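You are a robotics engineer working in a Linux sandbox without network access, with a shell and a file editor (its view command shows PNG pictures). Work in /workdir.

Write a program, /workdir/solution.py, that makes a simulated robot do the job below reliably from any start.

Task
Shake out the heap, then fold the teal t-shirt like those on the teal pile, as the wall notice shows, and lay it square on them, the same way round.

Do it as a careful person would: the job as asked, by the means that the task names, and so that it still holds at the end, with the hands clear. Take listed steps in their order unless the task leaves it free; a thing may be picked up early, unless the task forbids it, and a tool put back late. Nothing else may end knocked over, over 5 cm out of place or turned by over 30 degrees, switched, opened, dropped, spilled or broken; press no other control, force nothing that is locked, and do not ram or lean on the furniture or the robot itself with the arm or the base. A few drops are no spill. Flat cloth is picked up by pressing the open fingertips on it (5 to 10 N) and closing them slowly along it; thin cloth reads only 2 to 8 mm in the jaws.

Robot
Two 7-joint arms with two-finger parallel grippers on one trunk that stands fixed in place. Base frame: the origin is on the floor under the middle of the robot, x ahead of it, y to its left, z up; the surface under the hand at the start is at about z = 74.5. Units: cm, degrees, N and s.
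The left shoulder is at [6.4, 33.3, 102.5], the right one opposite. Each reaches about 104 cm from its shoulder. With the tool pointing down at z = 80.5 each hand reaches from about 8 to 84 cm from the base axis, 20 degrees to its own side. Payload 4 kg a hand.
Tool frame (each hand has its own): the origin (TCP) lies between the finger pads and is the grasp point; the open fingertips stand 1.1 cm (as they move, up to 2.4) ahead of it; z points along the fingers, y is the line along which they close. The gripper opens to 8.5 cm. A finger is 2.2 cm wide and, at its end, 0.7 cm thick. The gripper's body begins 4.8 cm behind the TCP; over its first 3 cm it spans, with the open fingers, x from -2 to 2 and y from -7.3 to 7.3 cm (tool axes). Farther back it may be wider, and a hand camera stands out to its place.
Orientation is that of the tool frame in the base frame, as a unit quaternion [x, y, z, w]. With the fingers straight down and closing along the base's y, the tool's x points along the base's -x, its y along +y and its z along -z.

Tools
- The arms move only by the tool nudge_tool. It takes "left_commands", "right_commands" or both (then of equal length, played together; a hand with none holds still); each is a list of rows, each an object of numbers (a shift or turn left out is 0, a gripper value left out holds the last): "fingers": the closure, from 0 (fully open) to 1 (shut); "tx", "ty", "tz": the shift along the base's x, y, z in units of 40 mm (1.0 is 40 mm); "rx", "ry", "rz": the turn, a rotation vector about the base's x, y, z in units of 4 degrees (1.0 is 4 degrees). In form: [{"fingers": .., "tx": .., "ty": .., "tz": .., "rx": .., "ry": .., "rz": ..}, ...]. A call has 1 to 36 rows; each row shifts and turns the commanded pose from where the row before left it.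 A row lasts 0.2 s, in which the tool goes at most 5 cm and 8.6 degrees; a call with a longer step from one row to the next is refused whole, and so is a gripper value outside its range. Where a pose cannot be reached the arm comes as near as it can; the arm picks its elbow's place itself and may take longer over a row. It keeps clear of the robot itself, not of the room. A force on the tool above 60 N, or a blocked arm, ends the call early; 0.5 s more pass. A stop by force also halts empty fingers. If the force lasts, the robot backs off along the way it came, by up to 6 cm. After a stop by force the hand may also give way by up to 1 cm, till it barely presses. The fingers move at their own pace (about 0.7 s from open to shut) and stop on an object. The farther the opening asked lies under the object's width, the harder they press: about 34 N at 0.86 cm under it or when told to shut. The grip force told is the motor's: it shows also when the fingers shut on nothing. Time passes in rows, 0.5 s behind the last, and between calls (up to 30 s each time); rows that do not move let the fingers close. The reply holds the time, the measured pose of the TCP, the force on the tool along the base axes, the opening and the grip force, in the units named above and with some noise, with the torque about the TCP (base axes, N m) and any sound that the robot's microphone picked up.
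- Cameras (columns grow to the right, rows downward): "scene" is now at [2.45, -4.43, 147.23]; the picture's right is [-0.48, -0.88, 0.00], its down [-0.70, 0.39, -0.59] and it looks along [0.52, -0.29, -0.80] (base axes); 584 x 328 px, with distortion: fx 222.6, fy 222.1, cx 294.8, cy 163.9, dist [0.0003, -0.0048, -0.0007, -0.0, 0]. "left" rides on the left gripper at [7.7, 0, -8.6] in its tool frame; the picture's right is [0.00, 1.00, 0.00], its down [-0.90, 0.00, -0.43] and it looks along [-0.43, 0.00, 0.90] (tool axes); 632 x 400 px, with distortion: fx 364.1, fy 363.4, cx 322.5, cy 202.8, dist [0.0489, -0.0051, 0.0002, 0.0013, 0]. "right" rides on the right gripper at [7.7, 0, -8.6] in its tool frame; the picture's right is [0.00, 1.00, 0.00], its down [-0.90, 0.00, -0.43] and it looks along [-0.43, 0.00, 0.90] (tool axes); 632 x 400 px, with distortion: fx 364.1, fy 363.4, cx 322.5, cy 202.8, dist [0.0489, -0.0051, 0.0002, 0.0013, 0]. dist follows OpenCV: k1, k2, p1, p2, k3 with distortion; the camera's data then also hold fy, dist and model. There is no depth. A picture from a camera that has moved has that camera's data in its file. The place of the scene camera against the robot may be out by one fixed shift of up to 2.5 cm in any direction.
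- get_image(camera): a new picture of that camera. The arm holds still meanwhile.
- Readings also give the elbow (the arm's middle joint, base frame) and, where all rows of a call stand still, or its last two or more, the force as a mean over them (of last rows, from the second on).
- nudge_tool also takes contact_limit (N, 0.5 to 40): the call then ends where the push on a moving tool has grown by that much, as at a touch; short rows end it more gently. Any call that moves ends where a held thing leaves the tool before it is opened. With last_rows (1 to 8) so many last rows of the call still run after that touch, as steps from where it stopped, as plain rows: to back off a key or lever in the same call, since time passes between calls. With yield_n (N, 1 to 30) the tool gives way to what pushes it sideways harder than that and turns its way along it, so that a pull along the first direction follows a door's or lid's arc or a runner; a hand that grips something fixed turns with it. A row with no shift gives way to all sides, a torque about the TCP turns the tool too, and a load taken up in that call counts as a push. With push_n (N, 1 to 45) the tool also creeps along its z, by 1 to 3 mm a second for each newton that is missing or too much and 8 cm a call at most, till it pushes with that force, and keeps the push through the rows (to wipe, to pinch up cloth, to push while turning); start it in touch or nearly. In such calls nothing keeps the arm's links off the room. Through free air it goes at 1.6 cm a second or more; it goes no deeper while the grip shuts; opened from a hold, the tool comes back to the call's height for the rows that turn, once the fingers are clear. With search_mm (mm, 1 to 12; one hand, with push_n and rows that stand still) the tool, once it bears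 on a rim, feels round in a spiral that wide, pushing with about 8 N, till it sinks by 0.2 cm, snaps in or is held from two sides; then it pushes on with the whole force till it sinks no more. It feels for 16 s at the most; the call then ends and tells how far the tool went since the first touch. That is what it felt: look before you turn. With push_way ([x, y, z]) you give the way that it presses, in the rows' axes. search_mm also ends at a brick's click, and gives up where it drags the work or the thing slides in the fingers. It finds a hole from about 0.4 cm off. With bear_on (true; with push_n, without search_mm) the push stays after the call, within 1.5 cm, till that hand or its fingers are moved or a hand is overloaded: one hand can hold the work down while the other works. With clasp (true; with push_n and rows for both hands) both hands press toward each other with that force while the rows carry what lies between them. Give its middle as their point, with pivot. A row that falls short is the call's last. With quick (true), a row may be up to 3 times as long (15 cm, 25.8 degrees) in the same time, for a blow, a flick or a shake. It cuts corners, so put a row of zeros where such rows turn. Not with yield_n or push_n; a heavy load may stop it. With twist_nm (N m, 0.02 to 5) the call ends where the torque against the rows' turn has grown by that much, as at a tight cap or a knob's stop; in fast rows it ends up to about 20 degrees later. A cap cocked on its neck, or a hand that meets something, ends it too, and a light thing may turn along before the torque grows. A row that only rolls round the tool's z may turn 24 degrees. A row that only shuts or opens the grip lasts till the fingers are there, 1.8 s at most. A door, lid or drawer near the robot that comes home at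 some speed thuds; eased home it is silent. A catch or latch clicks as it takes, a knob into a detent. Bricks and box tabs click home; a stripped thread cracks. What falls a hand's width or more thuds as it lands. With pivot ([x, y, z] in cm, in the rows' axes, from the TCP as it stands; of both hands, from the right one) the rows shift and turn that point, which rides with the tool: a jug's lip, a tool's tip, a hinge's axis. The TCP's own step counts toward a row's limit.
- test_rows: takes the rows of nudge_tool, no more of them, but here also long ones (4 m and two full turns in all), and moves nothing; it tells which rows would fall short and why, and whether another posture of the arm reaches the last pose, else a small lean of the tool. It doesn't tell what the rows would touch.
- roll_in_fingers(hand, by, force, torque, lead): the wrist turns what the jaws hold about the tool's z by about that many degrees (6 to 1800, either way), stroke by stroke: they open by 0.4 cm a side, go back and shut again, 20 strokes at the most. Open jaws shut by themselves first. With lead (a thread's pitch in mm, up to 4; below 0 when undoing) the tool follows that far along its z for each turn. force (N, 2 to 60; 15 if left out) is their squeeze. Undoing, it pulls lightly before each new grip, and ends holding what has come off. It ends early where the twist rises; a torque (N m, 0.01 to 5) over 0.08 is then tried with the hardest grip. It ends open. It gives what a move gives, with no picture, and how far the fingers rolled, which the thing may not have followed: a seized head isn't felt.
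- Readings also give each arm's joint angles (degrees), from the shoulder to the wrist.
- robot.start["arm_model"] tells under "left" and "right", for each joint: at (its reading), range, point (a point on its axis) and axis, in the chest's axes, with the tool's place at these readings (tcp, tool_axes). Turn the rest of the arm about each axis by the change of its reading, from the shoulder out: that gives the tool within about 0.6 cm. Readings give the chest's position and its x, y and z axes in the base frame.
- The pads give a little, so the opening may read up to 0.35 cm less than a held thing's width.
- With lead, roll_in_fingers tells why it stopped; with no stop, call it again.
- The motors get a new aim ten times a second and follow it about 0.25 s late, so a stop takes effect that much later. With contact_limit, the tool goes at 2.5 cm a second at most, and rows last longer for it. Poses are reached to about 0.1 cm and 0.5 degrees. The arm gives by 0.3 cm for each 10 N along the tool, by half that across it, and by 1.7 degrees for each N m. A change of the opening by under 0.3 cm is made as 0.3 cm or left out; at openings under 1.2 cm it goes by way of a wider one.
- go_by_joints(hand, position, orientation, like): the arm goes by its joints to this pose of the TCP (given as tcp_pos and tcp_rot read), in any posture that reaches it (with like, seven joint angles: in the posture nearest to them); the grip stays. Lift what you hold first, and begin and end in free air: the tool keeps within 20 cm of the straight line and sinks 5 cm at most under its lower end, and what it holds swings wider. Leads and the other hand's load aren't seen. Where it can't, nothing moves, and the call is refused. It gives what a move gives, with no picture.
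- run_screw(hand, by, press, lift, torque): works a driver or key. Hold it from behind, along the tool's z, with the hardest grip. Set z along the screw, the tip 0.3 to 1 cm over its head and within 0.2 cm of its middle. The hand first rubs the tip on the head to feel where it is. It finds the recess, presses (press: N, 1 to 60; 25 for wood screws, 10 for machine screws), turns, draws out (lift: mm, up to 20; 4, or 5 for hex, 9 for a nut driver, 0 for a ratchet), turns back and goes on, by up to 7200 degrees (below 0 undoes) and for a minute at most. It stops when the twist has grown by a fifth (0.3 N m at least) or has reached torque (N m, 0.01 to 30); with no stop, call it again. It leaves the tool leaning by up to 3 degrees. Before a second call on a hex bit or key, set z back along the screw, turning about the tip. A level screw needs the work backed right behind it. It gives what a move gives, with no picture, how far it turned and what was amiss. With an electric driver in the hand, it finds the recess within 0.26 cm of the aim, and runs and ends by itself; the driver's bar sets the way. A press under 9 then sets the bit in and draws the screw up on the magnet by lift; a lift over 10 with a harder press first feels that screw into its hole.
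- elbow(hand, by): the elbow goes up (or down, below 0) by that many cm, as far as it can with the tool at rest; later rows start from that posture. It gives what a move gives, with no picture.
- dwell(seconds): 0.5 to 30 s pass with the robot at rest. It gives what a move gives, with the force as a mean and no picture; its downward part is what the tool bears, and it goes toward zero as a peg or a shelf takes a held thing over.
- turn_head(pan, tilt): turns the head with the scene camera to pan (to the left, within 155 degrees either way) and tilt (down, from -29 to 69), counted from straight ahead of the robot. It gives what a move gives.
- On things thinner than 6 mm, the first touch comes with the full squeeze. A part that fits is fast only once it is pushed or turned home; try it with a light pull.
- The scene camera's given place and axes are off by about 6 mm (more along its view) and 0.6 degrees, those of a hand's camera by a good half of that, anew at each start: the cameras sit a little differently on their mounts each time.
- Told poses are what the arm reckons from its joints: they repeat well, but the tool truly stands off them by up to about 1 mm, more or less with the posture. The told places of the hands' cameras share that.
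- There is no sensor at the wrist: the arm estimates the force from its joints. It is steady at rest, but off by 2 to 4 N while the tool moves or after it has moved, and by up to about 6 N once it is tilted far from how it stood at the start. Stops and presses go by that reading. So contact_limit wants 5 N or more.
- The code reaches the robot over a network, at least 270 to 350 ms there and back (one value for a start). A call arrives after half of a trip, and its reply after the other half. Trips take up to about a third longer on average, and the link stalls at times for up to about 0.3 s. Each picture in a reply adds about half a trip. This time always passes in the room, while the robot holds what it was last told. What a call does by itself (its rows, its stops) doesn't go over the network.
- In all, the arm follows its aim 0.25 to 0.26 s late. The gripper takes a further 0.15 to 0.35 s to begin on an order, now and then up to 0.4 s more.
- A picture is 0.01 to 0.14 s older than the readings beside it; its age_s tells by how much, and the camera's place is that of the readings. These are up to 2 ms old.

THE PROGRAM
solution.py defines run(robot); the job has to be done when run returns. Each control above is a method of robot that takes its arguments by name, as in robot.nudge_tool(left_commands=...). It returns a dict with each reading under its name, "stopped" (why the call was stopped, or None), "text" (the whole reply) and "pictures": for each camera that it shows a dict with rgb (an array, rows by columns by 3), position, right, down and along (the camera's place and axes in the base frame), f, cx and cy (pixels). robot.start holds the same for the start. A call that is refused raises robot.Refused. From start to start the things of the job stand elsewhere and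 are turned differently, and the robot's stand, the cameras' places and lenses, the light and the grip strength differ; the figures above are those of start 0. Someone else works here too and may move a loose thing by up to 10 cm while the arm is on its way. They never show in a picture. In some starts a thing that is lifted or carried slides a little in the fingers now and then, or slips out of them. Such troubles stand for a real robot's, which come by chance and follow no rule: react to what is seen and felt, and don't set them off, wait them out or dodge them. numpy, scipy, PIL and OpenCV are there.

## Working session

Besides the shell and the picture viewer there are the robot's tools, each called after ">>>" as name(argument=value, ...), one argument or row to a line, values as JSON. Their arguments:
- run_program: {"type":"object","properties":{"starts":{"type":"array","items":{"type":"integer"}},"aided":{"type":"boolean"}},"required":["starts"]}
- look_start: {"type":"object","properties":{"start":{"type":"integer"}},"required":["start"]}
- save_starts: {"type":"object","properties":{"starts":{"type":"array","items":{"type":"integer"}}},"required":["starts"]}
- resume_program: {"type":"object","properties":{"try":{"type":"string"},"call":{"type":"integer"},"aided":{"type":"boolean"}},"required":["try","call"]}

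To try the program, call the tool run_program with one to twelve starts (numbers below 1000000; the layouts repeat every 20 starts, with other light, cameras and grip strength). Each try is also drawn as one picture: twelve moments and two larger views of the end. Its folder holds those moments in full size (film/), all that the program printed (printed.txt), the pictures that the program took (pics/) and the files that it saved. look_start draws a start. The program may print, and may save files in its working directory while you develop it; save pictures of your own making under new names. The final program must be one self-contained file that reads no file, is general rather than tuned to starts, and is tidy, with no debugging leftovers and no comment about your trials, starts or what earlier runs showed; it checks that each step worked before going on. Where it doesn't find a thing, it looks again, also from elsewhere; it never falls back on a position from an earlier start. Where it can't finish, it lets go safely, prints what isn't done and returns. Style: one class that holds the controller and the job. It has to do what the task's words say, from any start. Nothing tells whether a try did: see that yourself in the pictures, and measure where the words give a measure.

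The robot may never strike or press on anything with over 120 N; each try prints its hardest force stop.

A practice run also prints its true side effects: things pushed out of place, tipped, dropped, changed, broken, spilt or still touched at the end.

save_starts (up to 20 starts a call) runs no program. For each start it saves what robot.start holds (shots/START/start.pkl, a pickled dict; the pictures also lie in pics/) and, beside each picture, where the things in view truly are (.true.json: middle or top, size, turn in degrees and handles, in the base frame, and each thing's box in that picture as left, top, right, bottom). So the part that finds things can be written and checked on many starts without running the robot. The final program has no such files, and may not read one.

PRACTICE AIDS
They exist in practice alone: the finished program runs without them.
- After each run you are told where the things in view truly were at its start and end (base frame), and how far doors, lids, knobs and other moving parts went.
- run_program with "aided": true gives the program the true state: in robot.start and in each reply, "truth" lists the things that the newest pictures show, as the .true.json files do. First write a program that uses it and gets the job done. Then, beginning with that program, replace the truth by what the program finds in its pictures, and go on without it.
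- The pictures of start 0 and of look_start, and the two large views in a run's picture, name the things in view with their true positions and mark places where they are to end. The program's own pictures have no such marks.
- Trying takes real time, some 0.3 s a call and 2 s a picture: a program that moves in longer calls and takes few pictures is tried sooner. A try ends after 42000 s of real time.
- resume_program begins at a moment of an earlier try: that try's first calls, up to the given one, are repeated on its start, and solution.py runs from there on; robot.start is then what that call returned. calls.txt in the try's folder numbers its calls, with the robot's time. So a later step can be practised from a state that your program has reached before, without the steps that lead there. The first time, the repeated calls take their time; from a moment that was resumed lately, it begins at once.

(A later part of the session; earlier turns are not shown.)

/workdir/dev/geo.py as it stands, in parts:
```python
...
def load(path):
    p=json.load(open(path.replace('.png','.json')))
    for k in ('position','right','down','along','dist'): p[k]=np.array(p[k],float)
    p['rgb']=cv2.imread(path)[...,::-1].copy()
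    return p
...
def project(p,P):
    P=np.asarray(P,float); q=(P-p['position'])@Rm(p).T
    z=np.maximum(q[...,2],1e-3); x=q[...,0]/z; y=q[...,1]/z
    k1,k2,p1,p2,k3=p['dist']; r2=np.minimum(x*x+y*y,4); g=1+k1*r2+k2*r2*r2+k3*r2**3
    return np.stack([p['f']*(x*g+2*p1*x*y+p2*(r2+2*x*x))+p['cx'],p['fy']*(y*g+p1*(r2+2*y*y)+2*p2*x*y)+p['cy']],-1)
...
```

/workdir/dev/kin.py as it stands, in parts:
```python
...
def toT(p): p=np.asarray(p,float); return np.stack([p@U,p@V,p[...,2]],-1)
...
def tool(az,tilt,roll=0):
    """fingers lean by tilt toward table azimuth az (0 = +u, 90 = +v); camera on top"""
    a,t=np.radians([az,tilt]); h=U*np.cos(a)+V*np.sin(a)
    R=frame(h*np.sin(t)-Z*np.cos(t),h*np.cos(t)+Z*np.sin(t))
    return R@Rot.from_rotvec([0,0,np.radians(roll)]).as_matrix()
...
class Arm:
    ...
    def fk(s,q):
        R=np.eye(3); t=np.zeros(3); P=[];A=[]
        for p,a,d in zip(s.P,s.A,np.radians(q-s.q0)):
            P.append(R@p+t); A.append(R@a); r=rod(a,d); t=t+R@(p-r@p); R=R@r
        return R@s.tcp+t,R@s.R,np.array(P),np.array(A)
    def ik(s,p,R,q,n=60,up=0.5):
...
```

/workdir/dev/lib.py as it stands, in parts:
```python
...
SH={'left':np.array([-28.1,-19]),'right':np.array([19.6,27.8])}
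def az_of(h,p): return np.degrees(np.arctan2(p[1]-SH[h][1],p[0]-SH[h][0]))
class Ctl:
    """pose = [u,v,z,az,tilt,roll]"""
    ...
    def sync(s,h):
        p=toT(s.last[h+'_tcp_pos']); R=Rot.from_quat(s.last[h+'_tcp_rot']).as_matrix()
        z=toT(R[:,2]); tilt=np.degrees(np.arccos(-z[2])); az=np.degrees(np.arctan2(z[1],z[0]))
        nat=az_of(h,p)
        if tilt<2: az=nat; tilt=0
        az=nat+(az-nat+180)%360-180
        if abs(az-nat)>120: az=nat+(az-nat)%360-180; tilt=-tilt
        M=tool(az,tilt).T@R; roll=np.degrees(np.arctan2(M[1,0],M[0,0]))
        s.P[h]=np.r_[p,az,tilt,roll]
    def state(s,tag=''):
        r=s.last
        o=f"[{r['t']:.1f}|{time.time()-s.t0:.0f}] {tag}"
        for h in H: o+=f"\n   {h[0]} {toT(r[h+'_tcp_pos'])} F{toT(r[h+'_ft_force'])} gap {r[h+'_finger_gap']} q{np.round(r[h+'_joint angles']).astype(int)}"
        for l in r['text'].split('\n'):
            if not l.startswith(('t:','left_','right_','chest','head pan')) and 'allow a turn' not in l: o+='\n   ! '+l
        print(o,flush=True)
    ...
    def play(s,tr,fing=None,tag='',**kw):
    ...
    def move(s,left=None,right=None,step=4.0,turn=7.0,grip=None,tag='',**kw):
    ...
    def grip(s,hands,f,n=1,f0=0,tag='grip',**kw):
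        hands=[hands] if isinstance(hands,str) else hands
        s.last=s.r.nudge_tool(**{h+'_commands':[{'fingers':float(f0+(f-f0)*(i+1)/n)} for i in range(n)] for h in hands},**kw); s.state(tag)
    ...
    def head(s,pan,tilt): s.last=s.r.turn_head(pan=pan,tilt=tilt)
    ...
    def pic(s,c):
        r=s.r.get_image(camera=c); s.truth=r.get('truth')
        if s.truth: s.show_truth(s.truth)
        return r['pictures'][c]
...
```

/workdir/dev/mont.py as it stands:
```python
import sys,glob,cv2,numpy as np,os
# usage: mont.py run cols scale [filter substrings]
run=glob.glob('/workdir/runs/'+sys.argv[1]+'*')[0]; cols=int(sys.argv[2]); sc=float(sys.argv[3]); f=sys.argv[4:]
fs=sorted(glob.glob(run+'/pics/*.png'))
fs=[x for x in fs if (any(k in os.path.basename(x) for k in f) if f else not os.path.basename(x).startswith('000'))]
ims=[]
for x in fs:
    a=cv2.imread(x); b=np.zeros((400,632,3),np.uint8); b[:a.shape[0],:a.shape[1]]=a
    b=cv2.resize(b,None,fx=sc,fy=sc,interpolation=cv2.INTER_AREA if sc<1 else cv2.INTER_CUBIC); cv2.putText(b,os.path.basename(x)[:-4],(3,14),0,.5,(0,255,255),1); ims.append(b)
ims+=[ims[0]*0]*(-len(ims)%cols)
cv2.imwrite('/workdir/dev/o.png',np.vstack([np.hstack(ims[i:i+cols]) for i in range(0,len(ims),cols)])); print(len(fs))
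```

```bash
cd /workdir; which gcc cc g++ clang tcc rustc go as ld; python3 -c "import numba" ; python3 -c "import cffi"; head -42 runs/004_start0/printed.txt | cut -c1-220; python3 dev/mont.py 004 3 1
```

```text
{'left': array([-26.6,  26.6, 105.5,  88.1,   0. , 133.1]), 'right': array([ 14.3,  72.9, 107.8,  96.7,   0. , 141.7])}
[6.7|14] 
   l [-35.   25.  110.1] F[0.6 0.6 0.7] gap 8.52 q[ 61  20  40  75 -13  89  12]
   r [ 20.   75.  109.9] F[-0.4 -0.2 -0.1] gap 8.52 q[-45  22   2  69   0  89   1]
[11.1|23] 
   l [-35.   25.  110.1] F[1.7 0.6 0.4] gap 8.52 q[ 61  20  39  75 -12  89  13]
   r [  4.  92. 103.] F[-6.2 -0.4  1.9] gap 8.52 q[ -8  54  29 124 -12 -91 -22]
   truth [[-12.4, 63.4, 74.9], [-15.1, 73.8, 74.7], [-0.7, 64.8, 75.7], [-19.2, 65.9, 74.6]] neck [-10.   83.7  75. ] open 0.12 top 88.9 c [-13.2  72.8  78.9] {}
[18.6|42] 
   l [-35.   25.  110.1] F[2.2 0.1 0. ] gap 8.52 q[ 61  20  39  75 -13  89  13]
   r [ 66.9  72.1 115. ] F[-1.2  0.9  0.6] gap 8.52 q[-90  41  37  37 -48  96  62]
   truth [[-12.4, 63.4, 74.9], [-15.1, 73.8, 74.7], [-0.7, 64.8, 75.7], [-19.2, 65.9, 74.6]] neck [-10.   83.7  75. ] open 0.12 top 88.9 c [-13.2  72.8  78.9] {}
   truth {'name': 'folded teal t-shirt', 'centre': [7.4, -100.3, 77.4], 'size': [28.6, 37.2, 2.0], 'yaw': -139.0, 'tilt': 0, 'foot_top_z': [76.5, 78.4]}
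   truth {'name': 'folded teal t-shirt', 'centre': [7.6, -100.7, 75.4], 'size': [28.6, 37.2, 2.0], 'yaw': -142.0, 'tilt': 0, 'foot_top_z': [74.1, 76.7]}
   truth [[-12.4, 63.4, 74.9], [-15.1, 73.8, 74.7], [-0.7, 64.8, 75.7], [-19.2, 65.9, 74.6]] neck [-10.   83.7  75. ] open 0.12 top 88.9 c [-13.2  72.8  78.9] {}
   truth {'name': 'folded teal t-shirt', 'centre': [7.4, -100.3, 77.4], 'size': [28.6, 37.2, 2.0], 'yaw': -139.0, 'tilt': 0, 'foot_top_z': [76.5, 78.4]}
   truth {'name': 'folded teal t-shirt', 'centre': [7.6, -100.7, 75.4], 'size': [28.6, 37.2, 2.0], 'yaw': -142.0, 'tilt': 0, 'foot_top_z': [74.1, 76.7]}
[22.6|55] 
   l [-35.   25.  110.1] F[2.1 0.4 0.3] gap 8.52 q[ 61  20  39  75 -13  89  13]
   r [67.2 66.  98. ] F[-2.1  0.8  0. ] gap 8.52 q[-88  39  36  74 -49  71  88]
   truth [[-12.4, 63.4, 74.9], [-15.1, 73.8, 74.7], [-0.7, 64.8, 75.7], [-19.2, 65.9, 74.6]] neck [-10.   83.7  75. ] open 0.12 top 88.9 c [-13.2  72.8  78.9] {}
   truth {'name': 'folded teal t-shirt', 'centre': [7.4, -100.3, 77.4], 'size': [28.6, 37.2, 2.0], 'yaw': -139.0, 'tilt': 0, 'foot_top_z': [76.5, 78.4]}
   truth {'name': 'folded teal t-shirt', 'centre': [7.6, -100.7, 75.4], 'size': [28.6, 37.2, 2.0], 'yaw': -142.0, 'tilt': 0, 'foot_top_z': [74.1, 76.7]}
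[28.1|69] 
   l [-35.   25.  110.1] F[ 2.4 -0.6 -0.2] gap 8.52 q[ 61  20  39  75 -12  89  12]
   r [41.9 72.1 81.1] F[-1.  -2.5  2.2] gap 8.52 q[ -29   66   11  102 -108  -68   15]
   truth [[-12.4, 63.4, 74.9], [-15.1, 73.8, 74.7], [-0.7, 64.8, 75.7], [-19.2, 65.9, 74.6]] neck [-10.   83.7  75. ] open 0.12 top 88.9 c [-13.2  72.8  78.9] {}
   truth {'name': 'folded teal t-shirt', 'centre': [7.6, -100.7, 75.4], 'size': [28.6, 37.2, 2.0], 'yaw': -142.0, 'tilt': 0, 'foot_top_z': [74.1, 76.7]}
   truth {'name': 'folded teal t-shirt', 'centre': [7.4, -100.3, 77.4], 'size': [28.6, 37.2, 2.0], 'yaw': -139.0, 'tilt': 0, 'foot_top_z': [76.5, 78.4]}
[35.5|88] 
   l [-35.   25.  110.1] F[0.4 0.  0.9] gap 8.52 q[ 61  20  39  75 -12  89  12]
   r [-10.9  72.  109.9] F[-0.6 -0.3 -0.3] gap 8.52 q[ -34   25  -51   80 -138  -74  114]
   truth [[-12.4, 63.4, 74.9], [-15.1, 73.8, 74.7], [-0.7, 64.8, 75.7], [-19.2, 65.9, 74.6]] neck [-10.   83.7  75. ] open 0.12 top 88.9 c [-13.2  72.8  78.9] {}
[38.3|97] 
   l [-35.   25.  110.1] F[ 0.1 -0.4  0.7] gap 8.52 q[ 61  20  39  75 -12  89  12]
   r [-11.   72.9  95. ] F[0.9 0.4 1.8] gap 8.52 q[ -39   48  -58   72 -140  -80  153]
[40.6|131] 
   l [-35.   25.  110.1] F[-0.2 -0.1  0.6] gap 8.52 q[ 61  20  39  75 -12  89  12]
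   r [-11.1  73.   82.1] F[0.1 0.6 2. ] gap 8.52 q[ -38   56  -52   82 -133  -64  147]
[45.4|310] grip
   l [-35.   25.  110.1] F[-0.1 -0.3  0.5] gap 8.52 q[ 61  20  39  75 -12  89  12]
   r [-10.9  73.   82. ] F[-0.2  0.4  1.6] gap 1.32 q[ -38   56  -52   82 -133  -64  147]
9which: no gcc in (/usr/local/sbin:/usr/local/bin:/usr/sbin:/usr/bin:/sbin:/bin)
which: no cc in (/usr/local/sbin:/usr/local/bin:/usr/sbin:/usr/bin:/sbin:/bin)
which: no g++ in (/usr/local/sbin:/usr/local/bin:/usr/sbin:/usr/bin:/sbin:/bin)
which: no clang in (/usr/local/sbin:/usr/local/bin:/usr/sbin:/usr/bin:/sbin:/bin)
which: no tcc in (/usr/local/sbin:/usr/local/bin:/usr/sbin:/usr/bin:/sbin:/bin)
which: no rustc in (/usr/local/sbin:/usr/local/bin:/usr/sbin:/usr/bin:/sbin:/bin)
which: no go in (/usr/local/sbin:/usr/local/bin:/usr/sbin:/usr/bin:/sbin:/bin)
which: no as in (/usr/local/sbin:/usr/local/bin:/usr/sbin:/usr/bin:/sbin:/bin)
which: no ld in (/usr/local/sbin:/usr/local/bin:/usr/sbin:/usr/bin:/sbin:/bin)
Traceback (most recent call last):
  File "<string>", line 1, in <module>
    import numba
ModuleNotFoundError: No module named 'numba'
Traceback (most recent call last):
  File "<string>", line 1, in <module>
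    import cffi
ModuleNotFoundError: No module named 'cffi'
```

View /workdir/dev/o.png

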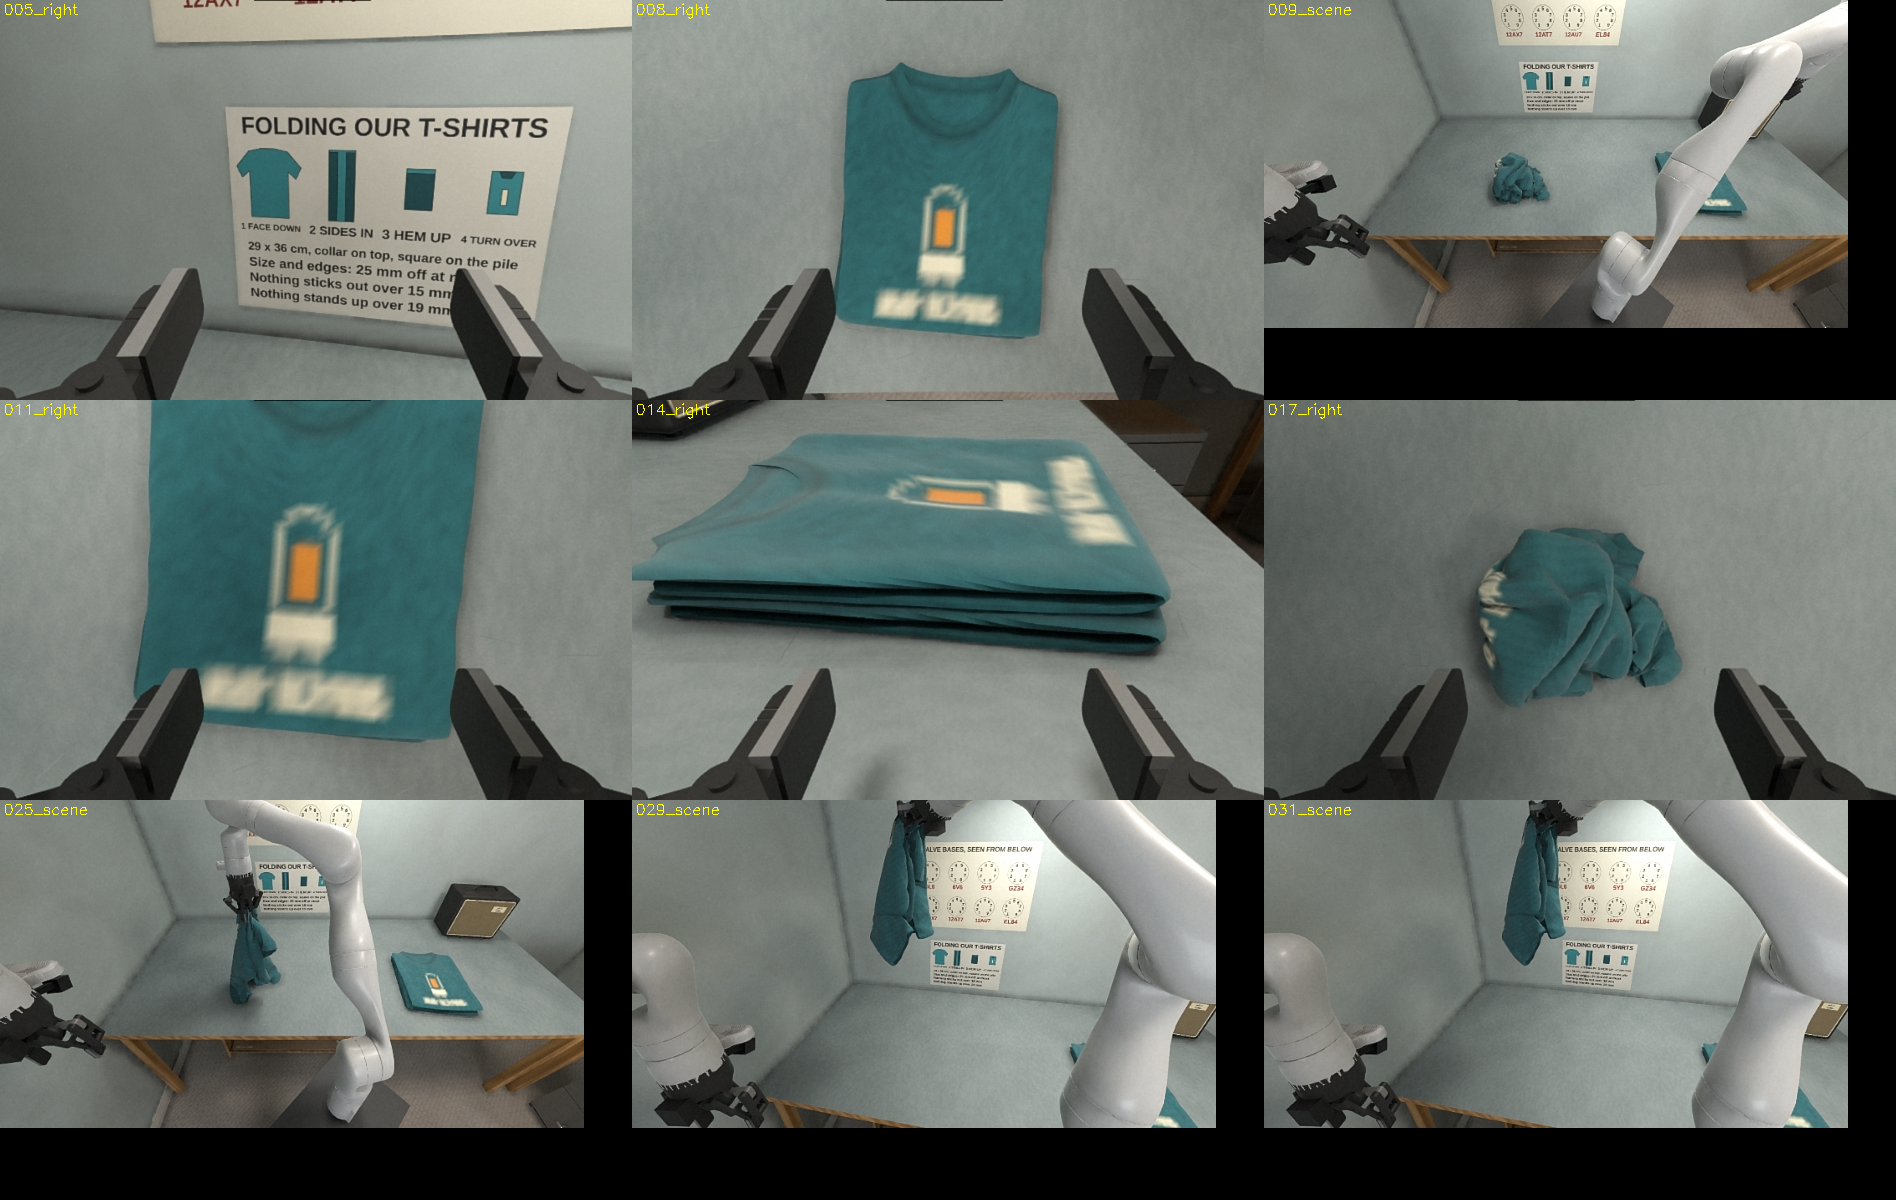

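```bash
cd /workdir
python3 -c "
import sys; sys.path.insert(0,'dev')
from kin import *; from geo import *
p=load('runs/004_start0/pics/005_right.png')
s=40
Zs,Us=np.meshgrid(np.arange(106,93,-1/s),np.arange(-17,25,1/s),indexing='ij')
P=Us[...,None]*U+122*V+Zs[...,None]*Z
uv=project(p,P).astype(np.float32); a=cv2.remap(p['rgb'],uv[...,0],uv[...,1],cv2.INTER_CUBIC)[...,::-1]
ims=[]
for f in ['runs/004_start0/pics/029_scene.png','runs/004_start0/pics/017_right.png','shots/12/pics/000_scene.png','shots/9/pics/000_scene.png','shots/13/pics/000_scene.png','shots/8/pics/000_scene.png']:
    b=cv2.GaussianBlur(cv2.imread(f).astype(np.float32),(0,0),.8)[:328,:560]
    t=np.log((b[...,1]+b[...,0])/2+6)-np.log(b[...,2]+6)
    print(f,np.percentile(t,[50,90,97,99,99.7]).round(2))
    ims.append(cv2.applyColorMap(np.clip(t*200+30,0,255).astype(np.uint8),cv2.COLORMAP_TURBO))
cv2.imwrite('dev/o.png',np.vstack([a[:,:1680],np.hstack(ims[:3]),np.hstack(ims[3:])]))
"
```

```text
runs/004_start0/pics/029_scene.png [0.02 0.05 0.41 0.55 0.58]
runs/004_start0/pics/017_right.png [0.03 0.41 0.53 0.54 0.55]
shots/12/pics/000_scene.png [0.08 0.12 0.15 0.57 0.64]
shots/9/pics/000_scene.png [0.01 0.04 0.06 0.47 0.51]
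shots/13/pics/000_scene.png [-0.06 -0.04 -0.02  0.38  0.45]
shots/8/pics/000_scene.png [0.04 0.08 0.21 0.54 0.58]
```

View /workdir/dev/o.png

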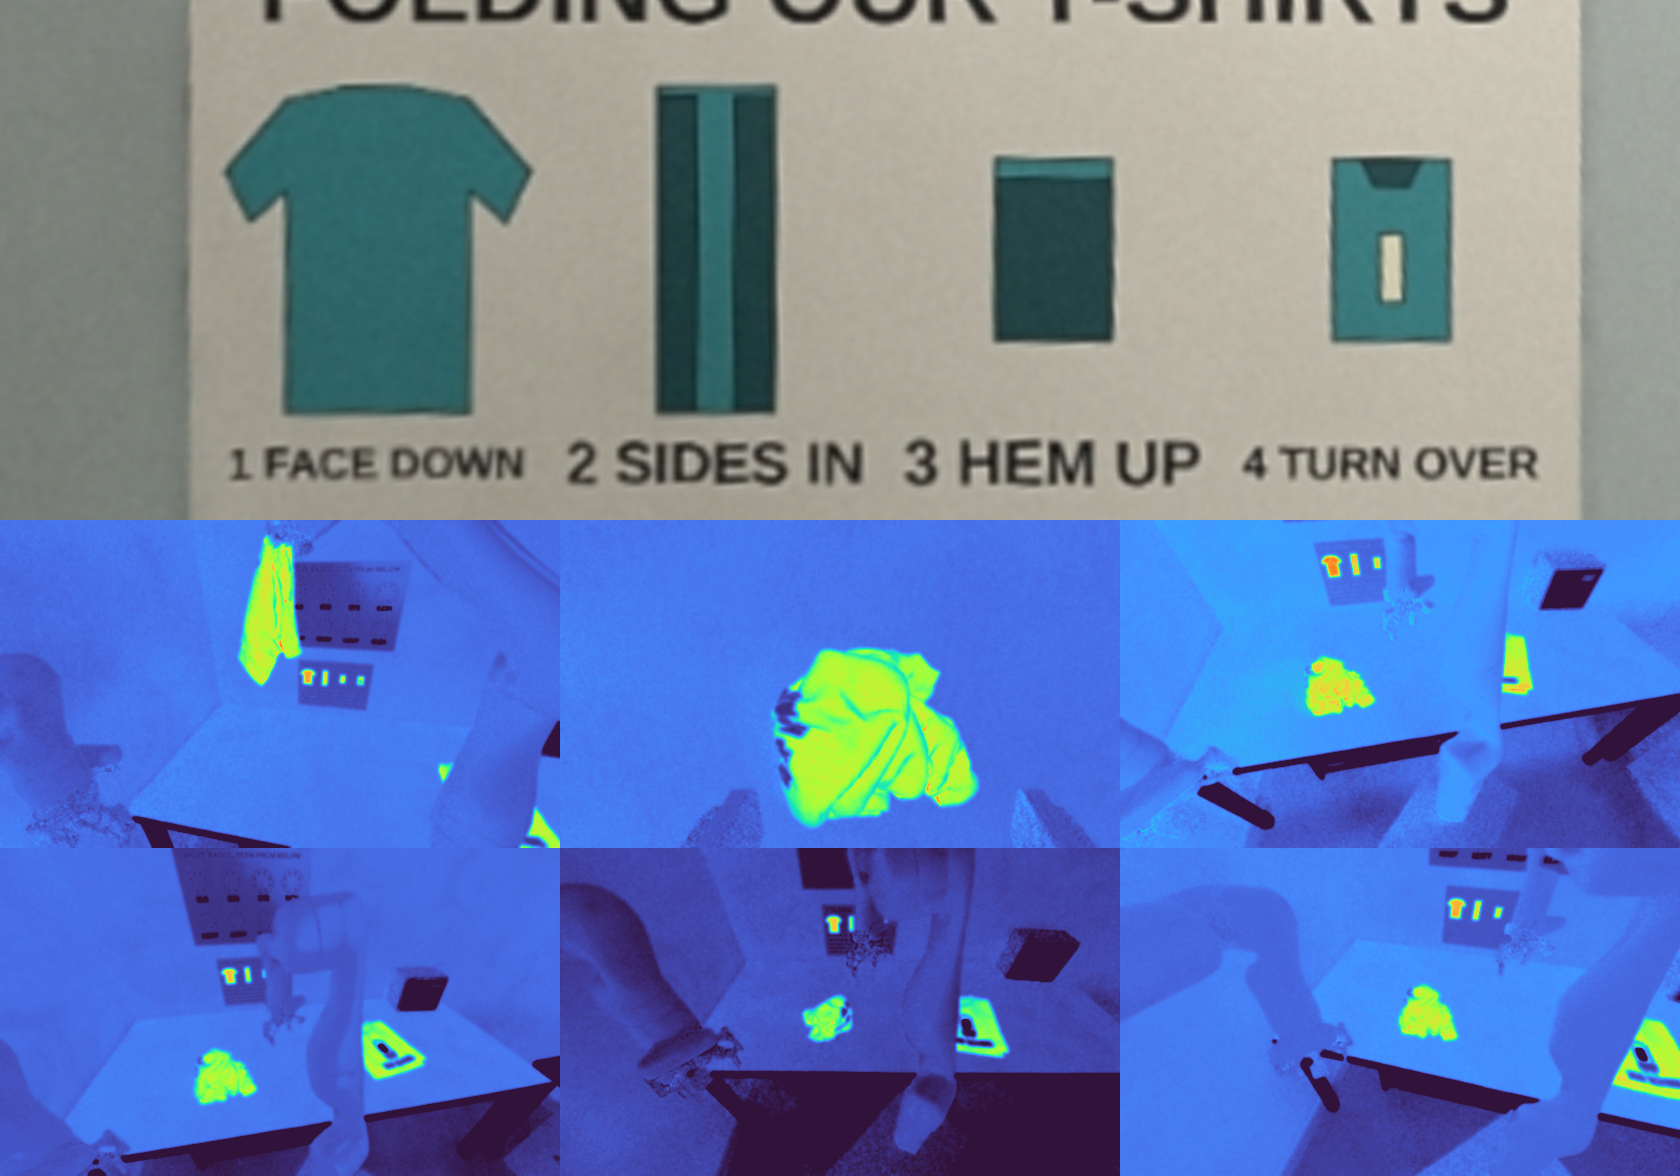

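```bash
cd /workdir; cat >> dev/lib.py <<'E'

import os
from scipy import ndimage as ndi
ZT=74.5
def planar(r,z,t):
    t=np.radians(t); wx=r-30.95*np.sin(t); wz=z-102.5+30.95*np.cos(t); d=np.hypot(wx,wz)
    c=(d*d-42.08**2-31.44**2)/(2*42.08*31.44); j4=np.arccos(np.clip(c,-1,1))
    j2=np.arctan2(wx,wz)-np.arctan2(31.44*np.sin(j4),42.08+31.44*np.cos(j4))
    return np.degrees(j2),np.degrees(j4),180-np.degrees(t+j2+j4),d
def lean(h,p,want=0):
    t=np.arange(-20,140.); j2,j4,j6,d=planar(np.linalg.norm(np.array(p[:2])-SH[h]),p[2],t)
    cost=np.abs(t-want)+20*np.maximum(0,d-70.5)+6*np.maximum(0,j4-138)+3*np.maximum(0,22-j6)+3*np.maximum(0,j6-105)
    return t[np.argmin(cost)]
def pose(h,u,v,z,want=0,roll=0): return [u,v,z,az_of(h,[u,v]),lean(h,[u,v,z],want),roll]
def roll_for(az,tilt,close):
    """roll that puts the closing line in the vertical plane of table azimuth close"""
    d=np.radians((close-az)%180-90)
    return -np.degrees(np.arctan2(np.sin(d)*np.cos(np.radians(tilt)),np.cos(d)))
S=3.0; U0,U1,V0,V1=-70,100,30,124
def grid(z=ZT+.5):
    vv,uu=np.meshgrid(np.arange(V1,V0,-1/S),np.arange(U0,U1,1/S),indexing='ij')
    return uu,vv,uu[...,None]*U+vv[...,None]*V+z*Z
GU,GV,GP=grid()
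def tealness(rgb):
    b=cv2.GaussianBlur(rgb.astype(np.float32),(0,0),.8); t=np.log((b[...,1]+b[...,2])/2+6)-np.log(b[...,0]+6)
    return t
def top(p,img=None):
    uv=project(p,GP).astype(np.float32); return cv2.remap(p['rgb'] if img is None else img,uv[...,0],uv[...,1],cv2.INTER_LINEAR)
def shirt_pts(p,umax=46):
    t=tealness(p['rgb']); m=top(p,(t>np.percentile(t,35)+.25).astype(np.float32))>.5
    m&=(GU<umax)&(GV<121); m=ndi.binary_opening(m,iterations=1)
    lab,n=ndi.label(ndi.binary_dilation(m,iterations=4)); k=np.argmax(np.bincount(lab[m],minlength=n+1))
    m=ndi.binary_fill_holes(m&(lab==k)); return np.c_[GU[m],GV[m]]
def tip(P,d,depth=4):
    d=np.array(d,float)/np.linalg.norm(d); s=P@d; e=P[np.argmax(s)]
    return P[np.linalg.norm(P-e,axis=1)<depth].mean(0)
class Late(Exception): pass
def guard(minutes,slot=None):
    """dev: wall-clock limit for a batch"""
    f='/workdir/dev/batch.t0'
    if not os.path.exists(f): open(f,'w').write(str(time.time()))
    t0=float(open(f).read()); print('began',round(time.time()-t0),'s into batch',flush=True)
    if slot and time.time()-t0>slot*60: raise Late()
    st=Ctl.state
    def state(s,tag=''):
        st(s,tag)
        if time.time()-t0>minutes*60: raise Late()
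    Ctl.state=state
def start_no():
    try: return int(os.getcwd().split('start')[-1])
    except Exception: return int(os.environ.get('START',0))
E
cat > dev/mock.py <<'E'
import sys,os,importlib.util,pickle
sys.path.insert(0,'/workdir/dev')
from kin import *
class Mock:
    class Refused(Exception): pass
    def __init__(s,n):
        s.start=pickle.load(open(f'/workdir/shots/{n%20}/start.pkl','rb')); s.arm={h:Arm(s.start,h) for h in('left','right')}
        s.q={h:s.arm[h].q0.copy() for h in s.arm}; s.t=0; s.gap={h:8.5 for h in s.arm}; s.note=''
    def rep(s):
        r={'t':s.t,'stopped':None,'text':s.note,'pictures':{}}; s.note=''; s.t+=.4
        for h,a in s.arm.items():
            p,R,P,_=a.fk(s.q[h]); r.update({h+'_tcp_pos':p,h+'_tcp_rot':Rot.from_matrix(R).as_quat(),h+'_ft_force':np.zeros(3),h+'_finger_gap':s.gap[h],h+'_joint angles':s.q[h],h+'_elbow':P[3]})
        return r
    def nudge_tool(s,left_commands=None,right_commands=None,quick=False,**kw):
        n=0
        for h,rows in (('left',left_commands),('right',right_commands)):
            if not rows: continue
            assert len(rows)<=36; n=len(rows); p,R,_,_=s.arm[h].fk(s.q[h])
            for i,r in enumerate(rows):
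                d=4*np.array([r.get(k,0) for k in('tx','ty','tz')]); w=4*np.array([r.get(k,0) for k in('rx','ry','rz')]); k=3 if quick else 1
                if np.linalg.norm(d)>5*k or np.linalg.norm(w)>8.6*k: raise s.Refused(f'long row {h} {i} {d} {w}')
                p=p+d; R=Rot.from_rotvec(np.radians(w)).as_matrix()@R
                s.q[h],e,er,_=s.arm[h].ik(p,R,s.q[h],n=16)
                if e>.5 or er>2: s.note+=f'{h} out of reach row {i} {e:.1f} {er:.1f}\n'; break
                if 'fingers' in r: s.gap[h]=max(.4,8.5*(1-r['fingers']))
        s.t+=.2*n+.5; return s.rep()
    def go_by_joints(s,hand,position,orientation,like=None):
        s.q[hand],e,er,_=s.arm[hand].ik(np.array(position),Rot.from_quat(orientation).as_matrix(),like); assert e<.3; s.t+=3; return s.rep()
    def turn_head(s,pan,tilt): s.t+=1.5; return s.rep()
    def dwell(s,seconds): s.t+=seconds; return s.rep()
    def get_image(s,camera): s.t+=.5; return {'pictures':{camera:s.start['pictures']['scene']}}
if __name__=='__main__':
    os.environ['START']=sys.argv[1]
    sp=importlib.util.spec_from_file_location('sol','/workdir/solution.py'); m=importlib.util.module_from_spec(sp); sp.loader.exec_module(m); m.run(Mock(int(sys.argv[1])))
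    if os.path.exists('/workdir/dev/batch.t0'): os.remove('/workdir/dev/batch.t0')
E
cat > solution.py <<'E'
import sys; sys.path.insert(0,'/workdir/dev')
from lib import *
def pinch(c,h,pt,close,variant):
    P=pose(h,pt[0],pt[1],ZT+12); P[4]=lean(h,[pt[0],pt[1],ZT+2]); P[5]=roll_for(P[3],P[4],close)
    c.move(**{h:P},grip=0.1,step=4.8,turn=8,tag='hover')
    c.pic(h)
    t=np.radians(P[4]); R=tool(*P[3:])
    low=lambda adv,gap: adv*np.cos(t)+1.1*abs(R[2,0])+(gap/2+.7)*abs(R[2,1])
    if variant==0:
        c.move(**{h:[[pt[0],pt[1],ZT+5],[pt[0],pt[1],ZT+low(1.5,7.6)+.2]]},step=3,tag='down')
        n=6; f=np.linspace(.2,1,n); P0=c.P[h]
        tr=[P0+np.array([0,0,low(min(2.4,1.5+1.6*x),8.5*(1-x))-low(1.5,7.6)-.3,0,0,0]) for x in f]
        c.play({h:tr+[tr[-1]+np.array([0,0,.02*k,0,0,0]) for k in (1,2,3)]},{h:list(f)+[1]*3},tag='close')
    else:
        c.move(**{h:[[pt[0],pt[1],ZT+5],[pt[0],pt[1],ZT+low(1.5,7.6)+.6]]},step=3,tag='down')
        c.last=c.r.nudge_tool(**{h+'_commands':[{'fingers':f} for f in (.1,.1,.1,.3,.5,.7,.9,1,1)]},push_n=7,push_way=[0,0,-1]); c.state('push close'); c.P[h][:3]=toT(c.last[h+'_tcp_pos'])
def shake(c,h,variant):
    P=c.P[h]; tr=[]
    for k in range(3):
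        for d in ((-9,-9,0,0) if variant==0 else (1,1,-1,-1)):
            tr.append(P+(np.array([0,0,d,0,0,0]) if variant==0 else np.array([0,6*d,0,0,0,0])))
    c.play({h:tr+[P]},quick=True,tag='shake')
def main(robot):
    guard(45,8); n=start_no()
    c=Ctl(robot); h='right'
    c.head(-42,38)
    c.move(left=pose('left',-40,22,105),right=pose('right',45,70,110),step=4.8,turn=8)
    P=shirt_pts(c.pic('scene'))
    d=[(1,-.3),(-1,-.6),(0,-1),(1,-1)][n%4]
    for k in range(3):
        pt=tip(P,d); print('tip',pt,'area',len(P)/9)
        pinch(c,h,pt,np.degrees(np.arctan2(d[1],d[0]))+90,n%2)
        c.move(right=[pose(h,pt[0],pt[1],95),pose(h,-35,72,125,40),pose(h,-40,72,168,90)],step=4.8,turn=8,tag='lift')
        shake(c,h,(n//2)%2)
        c.pic('scene')
        c.move(right=[pose(h,-15,72,135,45),pose(h,15,72,103,10),pose(h,42,72,80,0)],step=4.8,turn=8,tag='lay')
        c.pic('scene')
        c.grip(h,0); c.move(right=pose(h,45,70,105),step=4.8,tag='up')
        P=shirt_pts(c.pic('scene')); d=(-1,0)
def run(robot):
    try: main(robot)
    except Late: print('late')
E
python3 dev/mock.py 0 | grep -v '^   l' | head -48;  python3 dev/mock.py 1 | grep '!';python3 dev/mock.py 2 | grep '!';python3 dev/mock.py 3 | grep '!'; ls dev
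```

```text
began 0 s into batch
[6.2|0] 
   r [ 45.  70. 110.] F[0. 0. 0.] gap 8.5 q[-75  26   3  63  -1  91   2]
   ! 
tip [-2.7 69.3] area 567.5555555555555
[10.4|0] hover
   r [-2.7 69.3 86.5] F[0. 0. 0.] gap 7.65 q[-27  34 -14  97  10  50  37]
   ! 
[12.8|0] down
   r [-2.7 69.3 76.2] F[0. 0. 0.] gap 7.65 q[-21  44  -6 101   7  35  40]
   ! 
[15.5|0] close
   r [-2.7 69.3 76.9] F[0. 0. 0.] gap 0.4 q[-18  43  -1 101   1  36  45]
   ! 
[21.6|1] lift
   r [-40.  72. 168.] F[0. 0. 0.] gap 0.4 q[ 8 27  2 25 -4 20  3]
   ! 
[25.1|1] shake
   r [-40.  72. 168.] F[0. 0. 0.] gap 0.4 q[ 9 27  5 25 -9 21  5]
   ! 
[31.9|1] lay
   r [42. 72. 80.] F[0. 0. 0.] gap 0.4 q[-61  43  18  95 -17  45  15]
   ! 
[33.5|1] grip
   r [42. 72. 80.] F[0. 0. 0.] gap 8.5 q[-63  43  16  95 -15  45  13]
   ! 
[35.6|1] up
   r [ 45.  70. 105.] F[0. 0. 0.] gap 8.5 q[-69  26  13  72  -6  82   5]
   ! 
tip [-24.2  79.5] area 567.5555555555555
[40.2|1] hover
   r [-24.2  79.5  86.5] F[0. 0. 0.] gap 7.65 q[-7 61 -7 40  6 80 48]
   ! 
[42.6|1] down
   r [-24.2  79.5  76.2] F[0. 0. 0.] gap 7.65 q[-6 67 -2 46  2 67 50]
   ! 
[45.3|1] close
   r [-24.2  79.5  76.9] F[0. 0. 0.] gap 0.4 q[-5 66  2 46 -2 68 51]
   ! 
[51.0|1] lift
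   r [-40.  72. 168.] F[0. 0. 0.] gap 0.4 q[ 9 27  3 25 -6 20  3]
   ! 
[54.5|1] shake
   r [-40.  72. 168.] F[0. 0. 0.] gap 0.4 q[ 10  27   8  25 -11  21   6]
   ! 
[61.3|2] lay
   r [42. 72. 80.] F[0. 0. 0.] gap 0.4 q[-61  43  18  95 -18  45  15]
   ! 
   ! 
   ! 
   ! 
   ! 
   ! 
   ! 
   ! 
   ! 
   ! 
   ! 
   ! 
   ! 
   ! 
   ! 
   ! 
   ! 
   ! 
   ! 
   ! 
   ! 
   ! 
   ! 
   ! 
   ! 
   ! 
   ! 
   ! 
   ! 
   ! 
   ! 
   ! right out of reach row 0 4.7 3.9
   ! 
   ! 
   ! 
   ! 
   ! 
   ! 
   ! 
   ! 
   ! right out of reach row 0 4.5 3.6
   ! 
   ! 
   ! 
   ! 
   ! 
   ! 
   ! 
   ! 
   ! right out of reach row 0 4.5 3.6
   ! 
   ! 
   ! 
   ! 
   ! 
   ! 
   ! 
   ! 
   ! 
   ! right out of reach row 0 4.7 3.8
   ! 
   ! 
   ! 
   ! 
   ! 
   ! 
   ! 
   ! 
   ! right out of reach row 0 4.5 3.7
   ! 
   ! 
   ! 
   ! 
   ! 
   ! 
   ! 
   ! 
   ! right out of reach row 0 4.5 3.7
   ! 
   ! 
   ! 
   ! 
__pycache__
geo.py
kin.py
lib.py
m0.png
m1.png
mock.py
mont.py
o.png
```

```bash
cd /workdir; sed -i 's/np.array(\[0,6\*d,0,0,0,0\])/np.array([3.6*d,4.8*d,0,0,0,0])/' solution.py; sed -i "s/if not l.startswith((/if l and not l.startswith((/" dev/lib.py; python3 dev/mock.py 2 | grep '!'; python3 dev/mock.py 3 | tail -3; rm -f dev/batch.t0
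```

```text
[93.2|2] up
   l [-40.  22. 105.] F[0. 0. 0.] gap 8.5 q[42 17 19 86 -6 78  6]
   r [ 45.  70. 105.] F[0. 0. 0.] gap 8.5 q[-69  26  13  72  -6  82   5]
```

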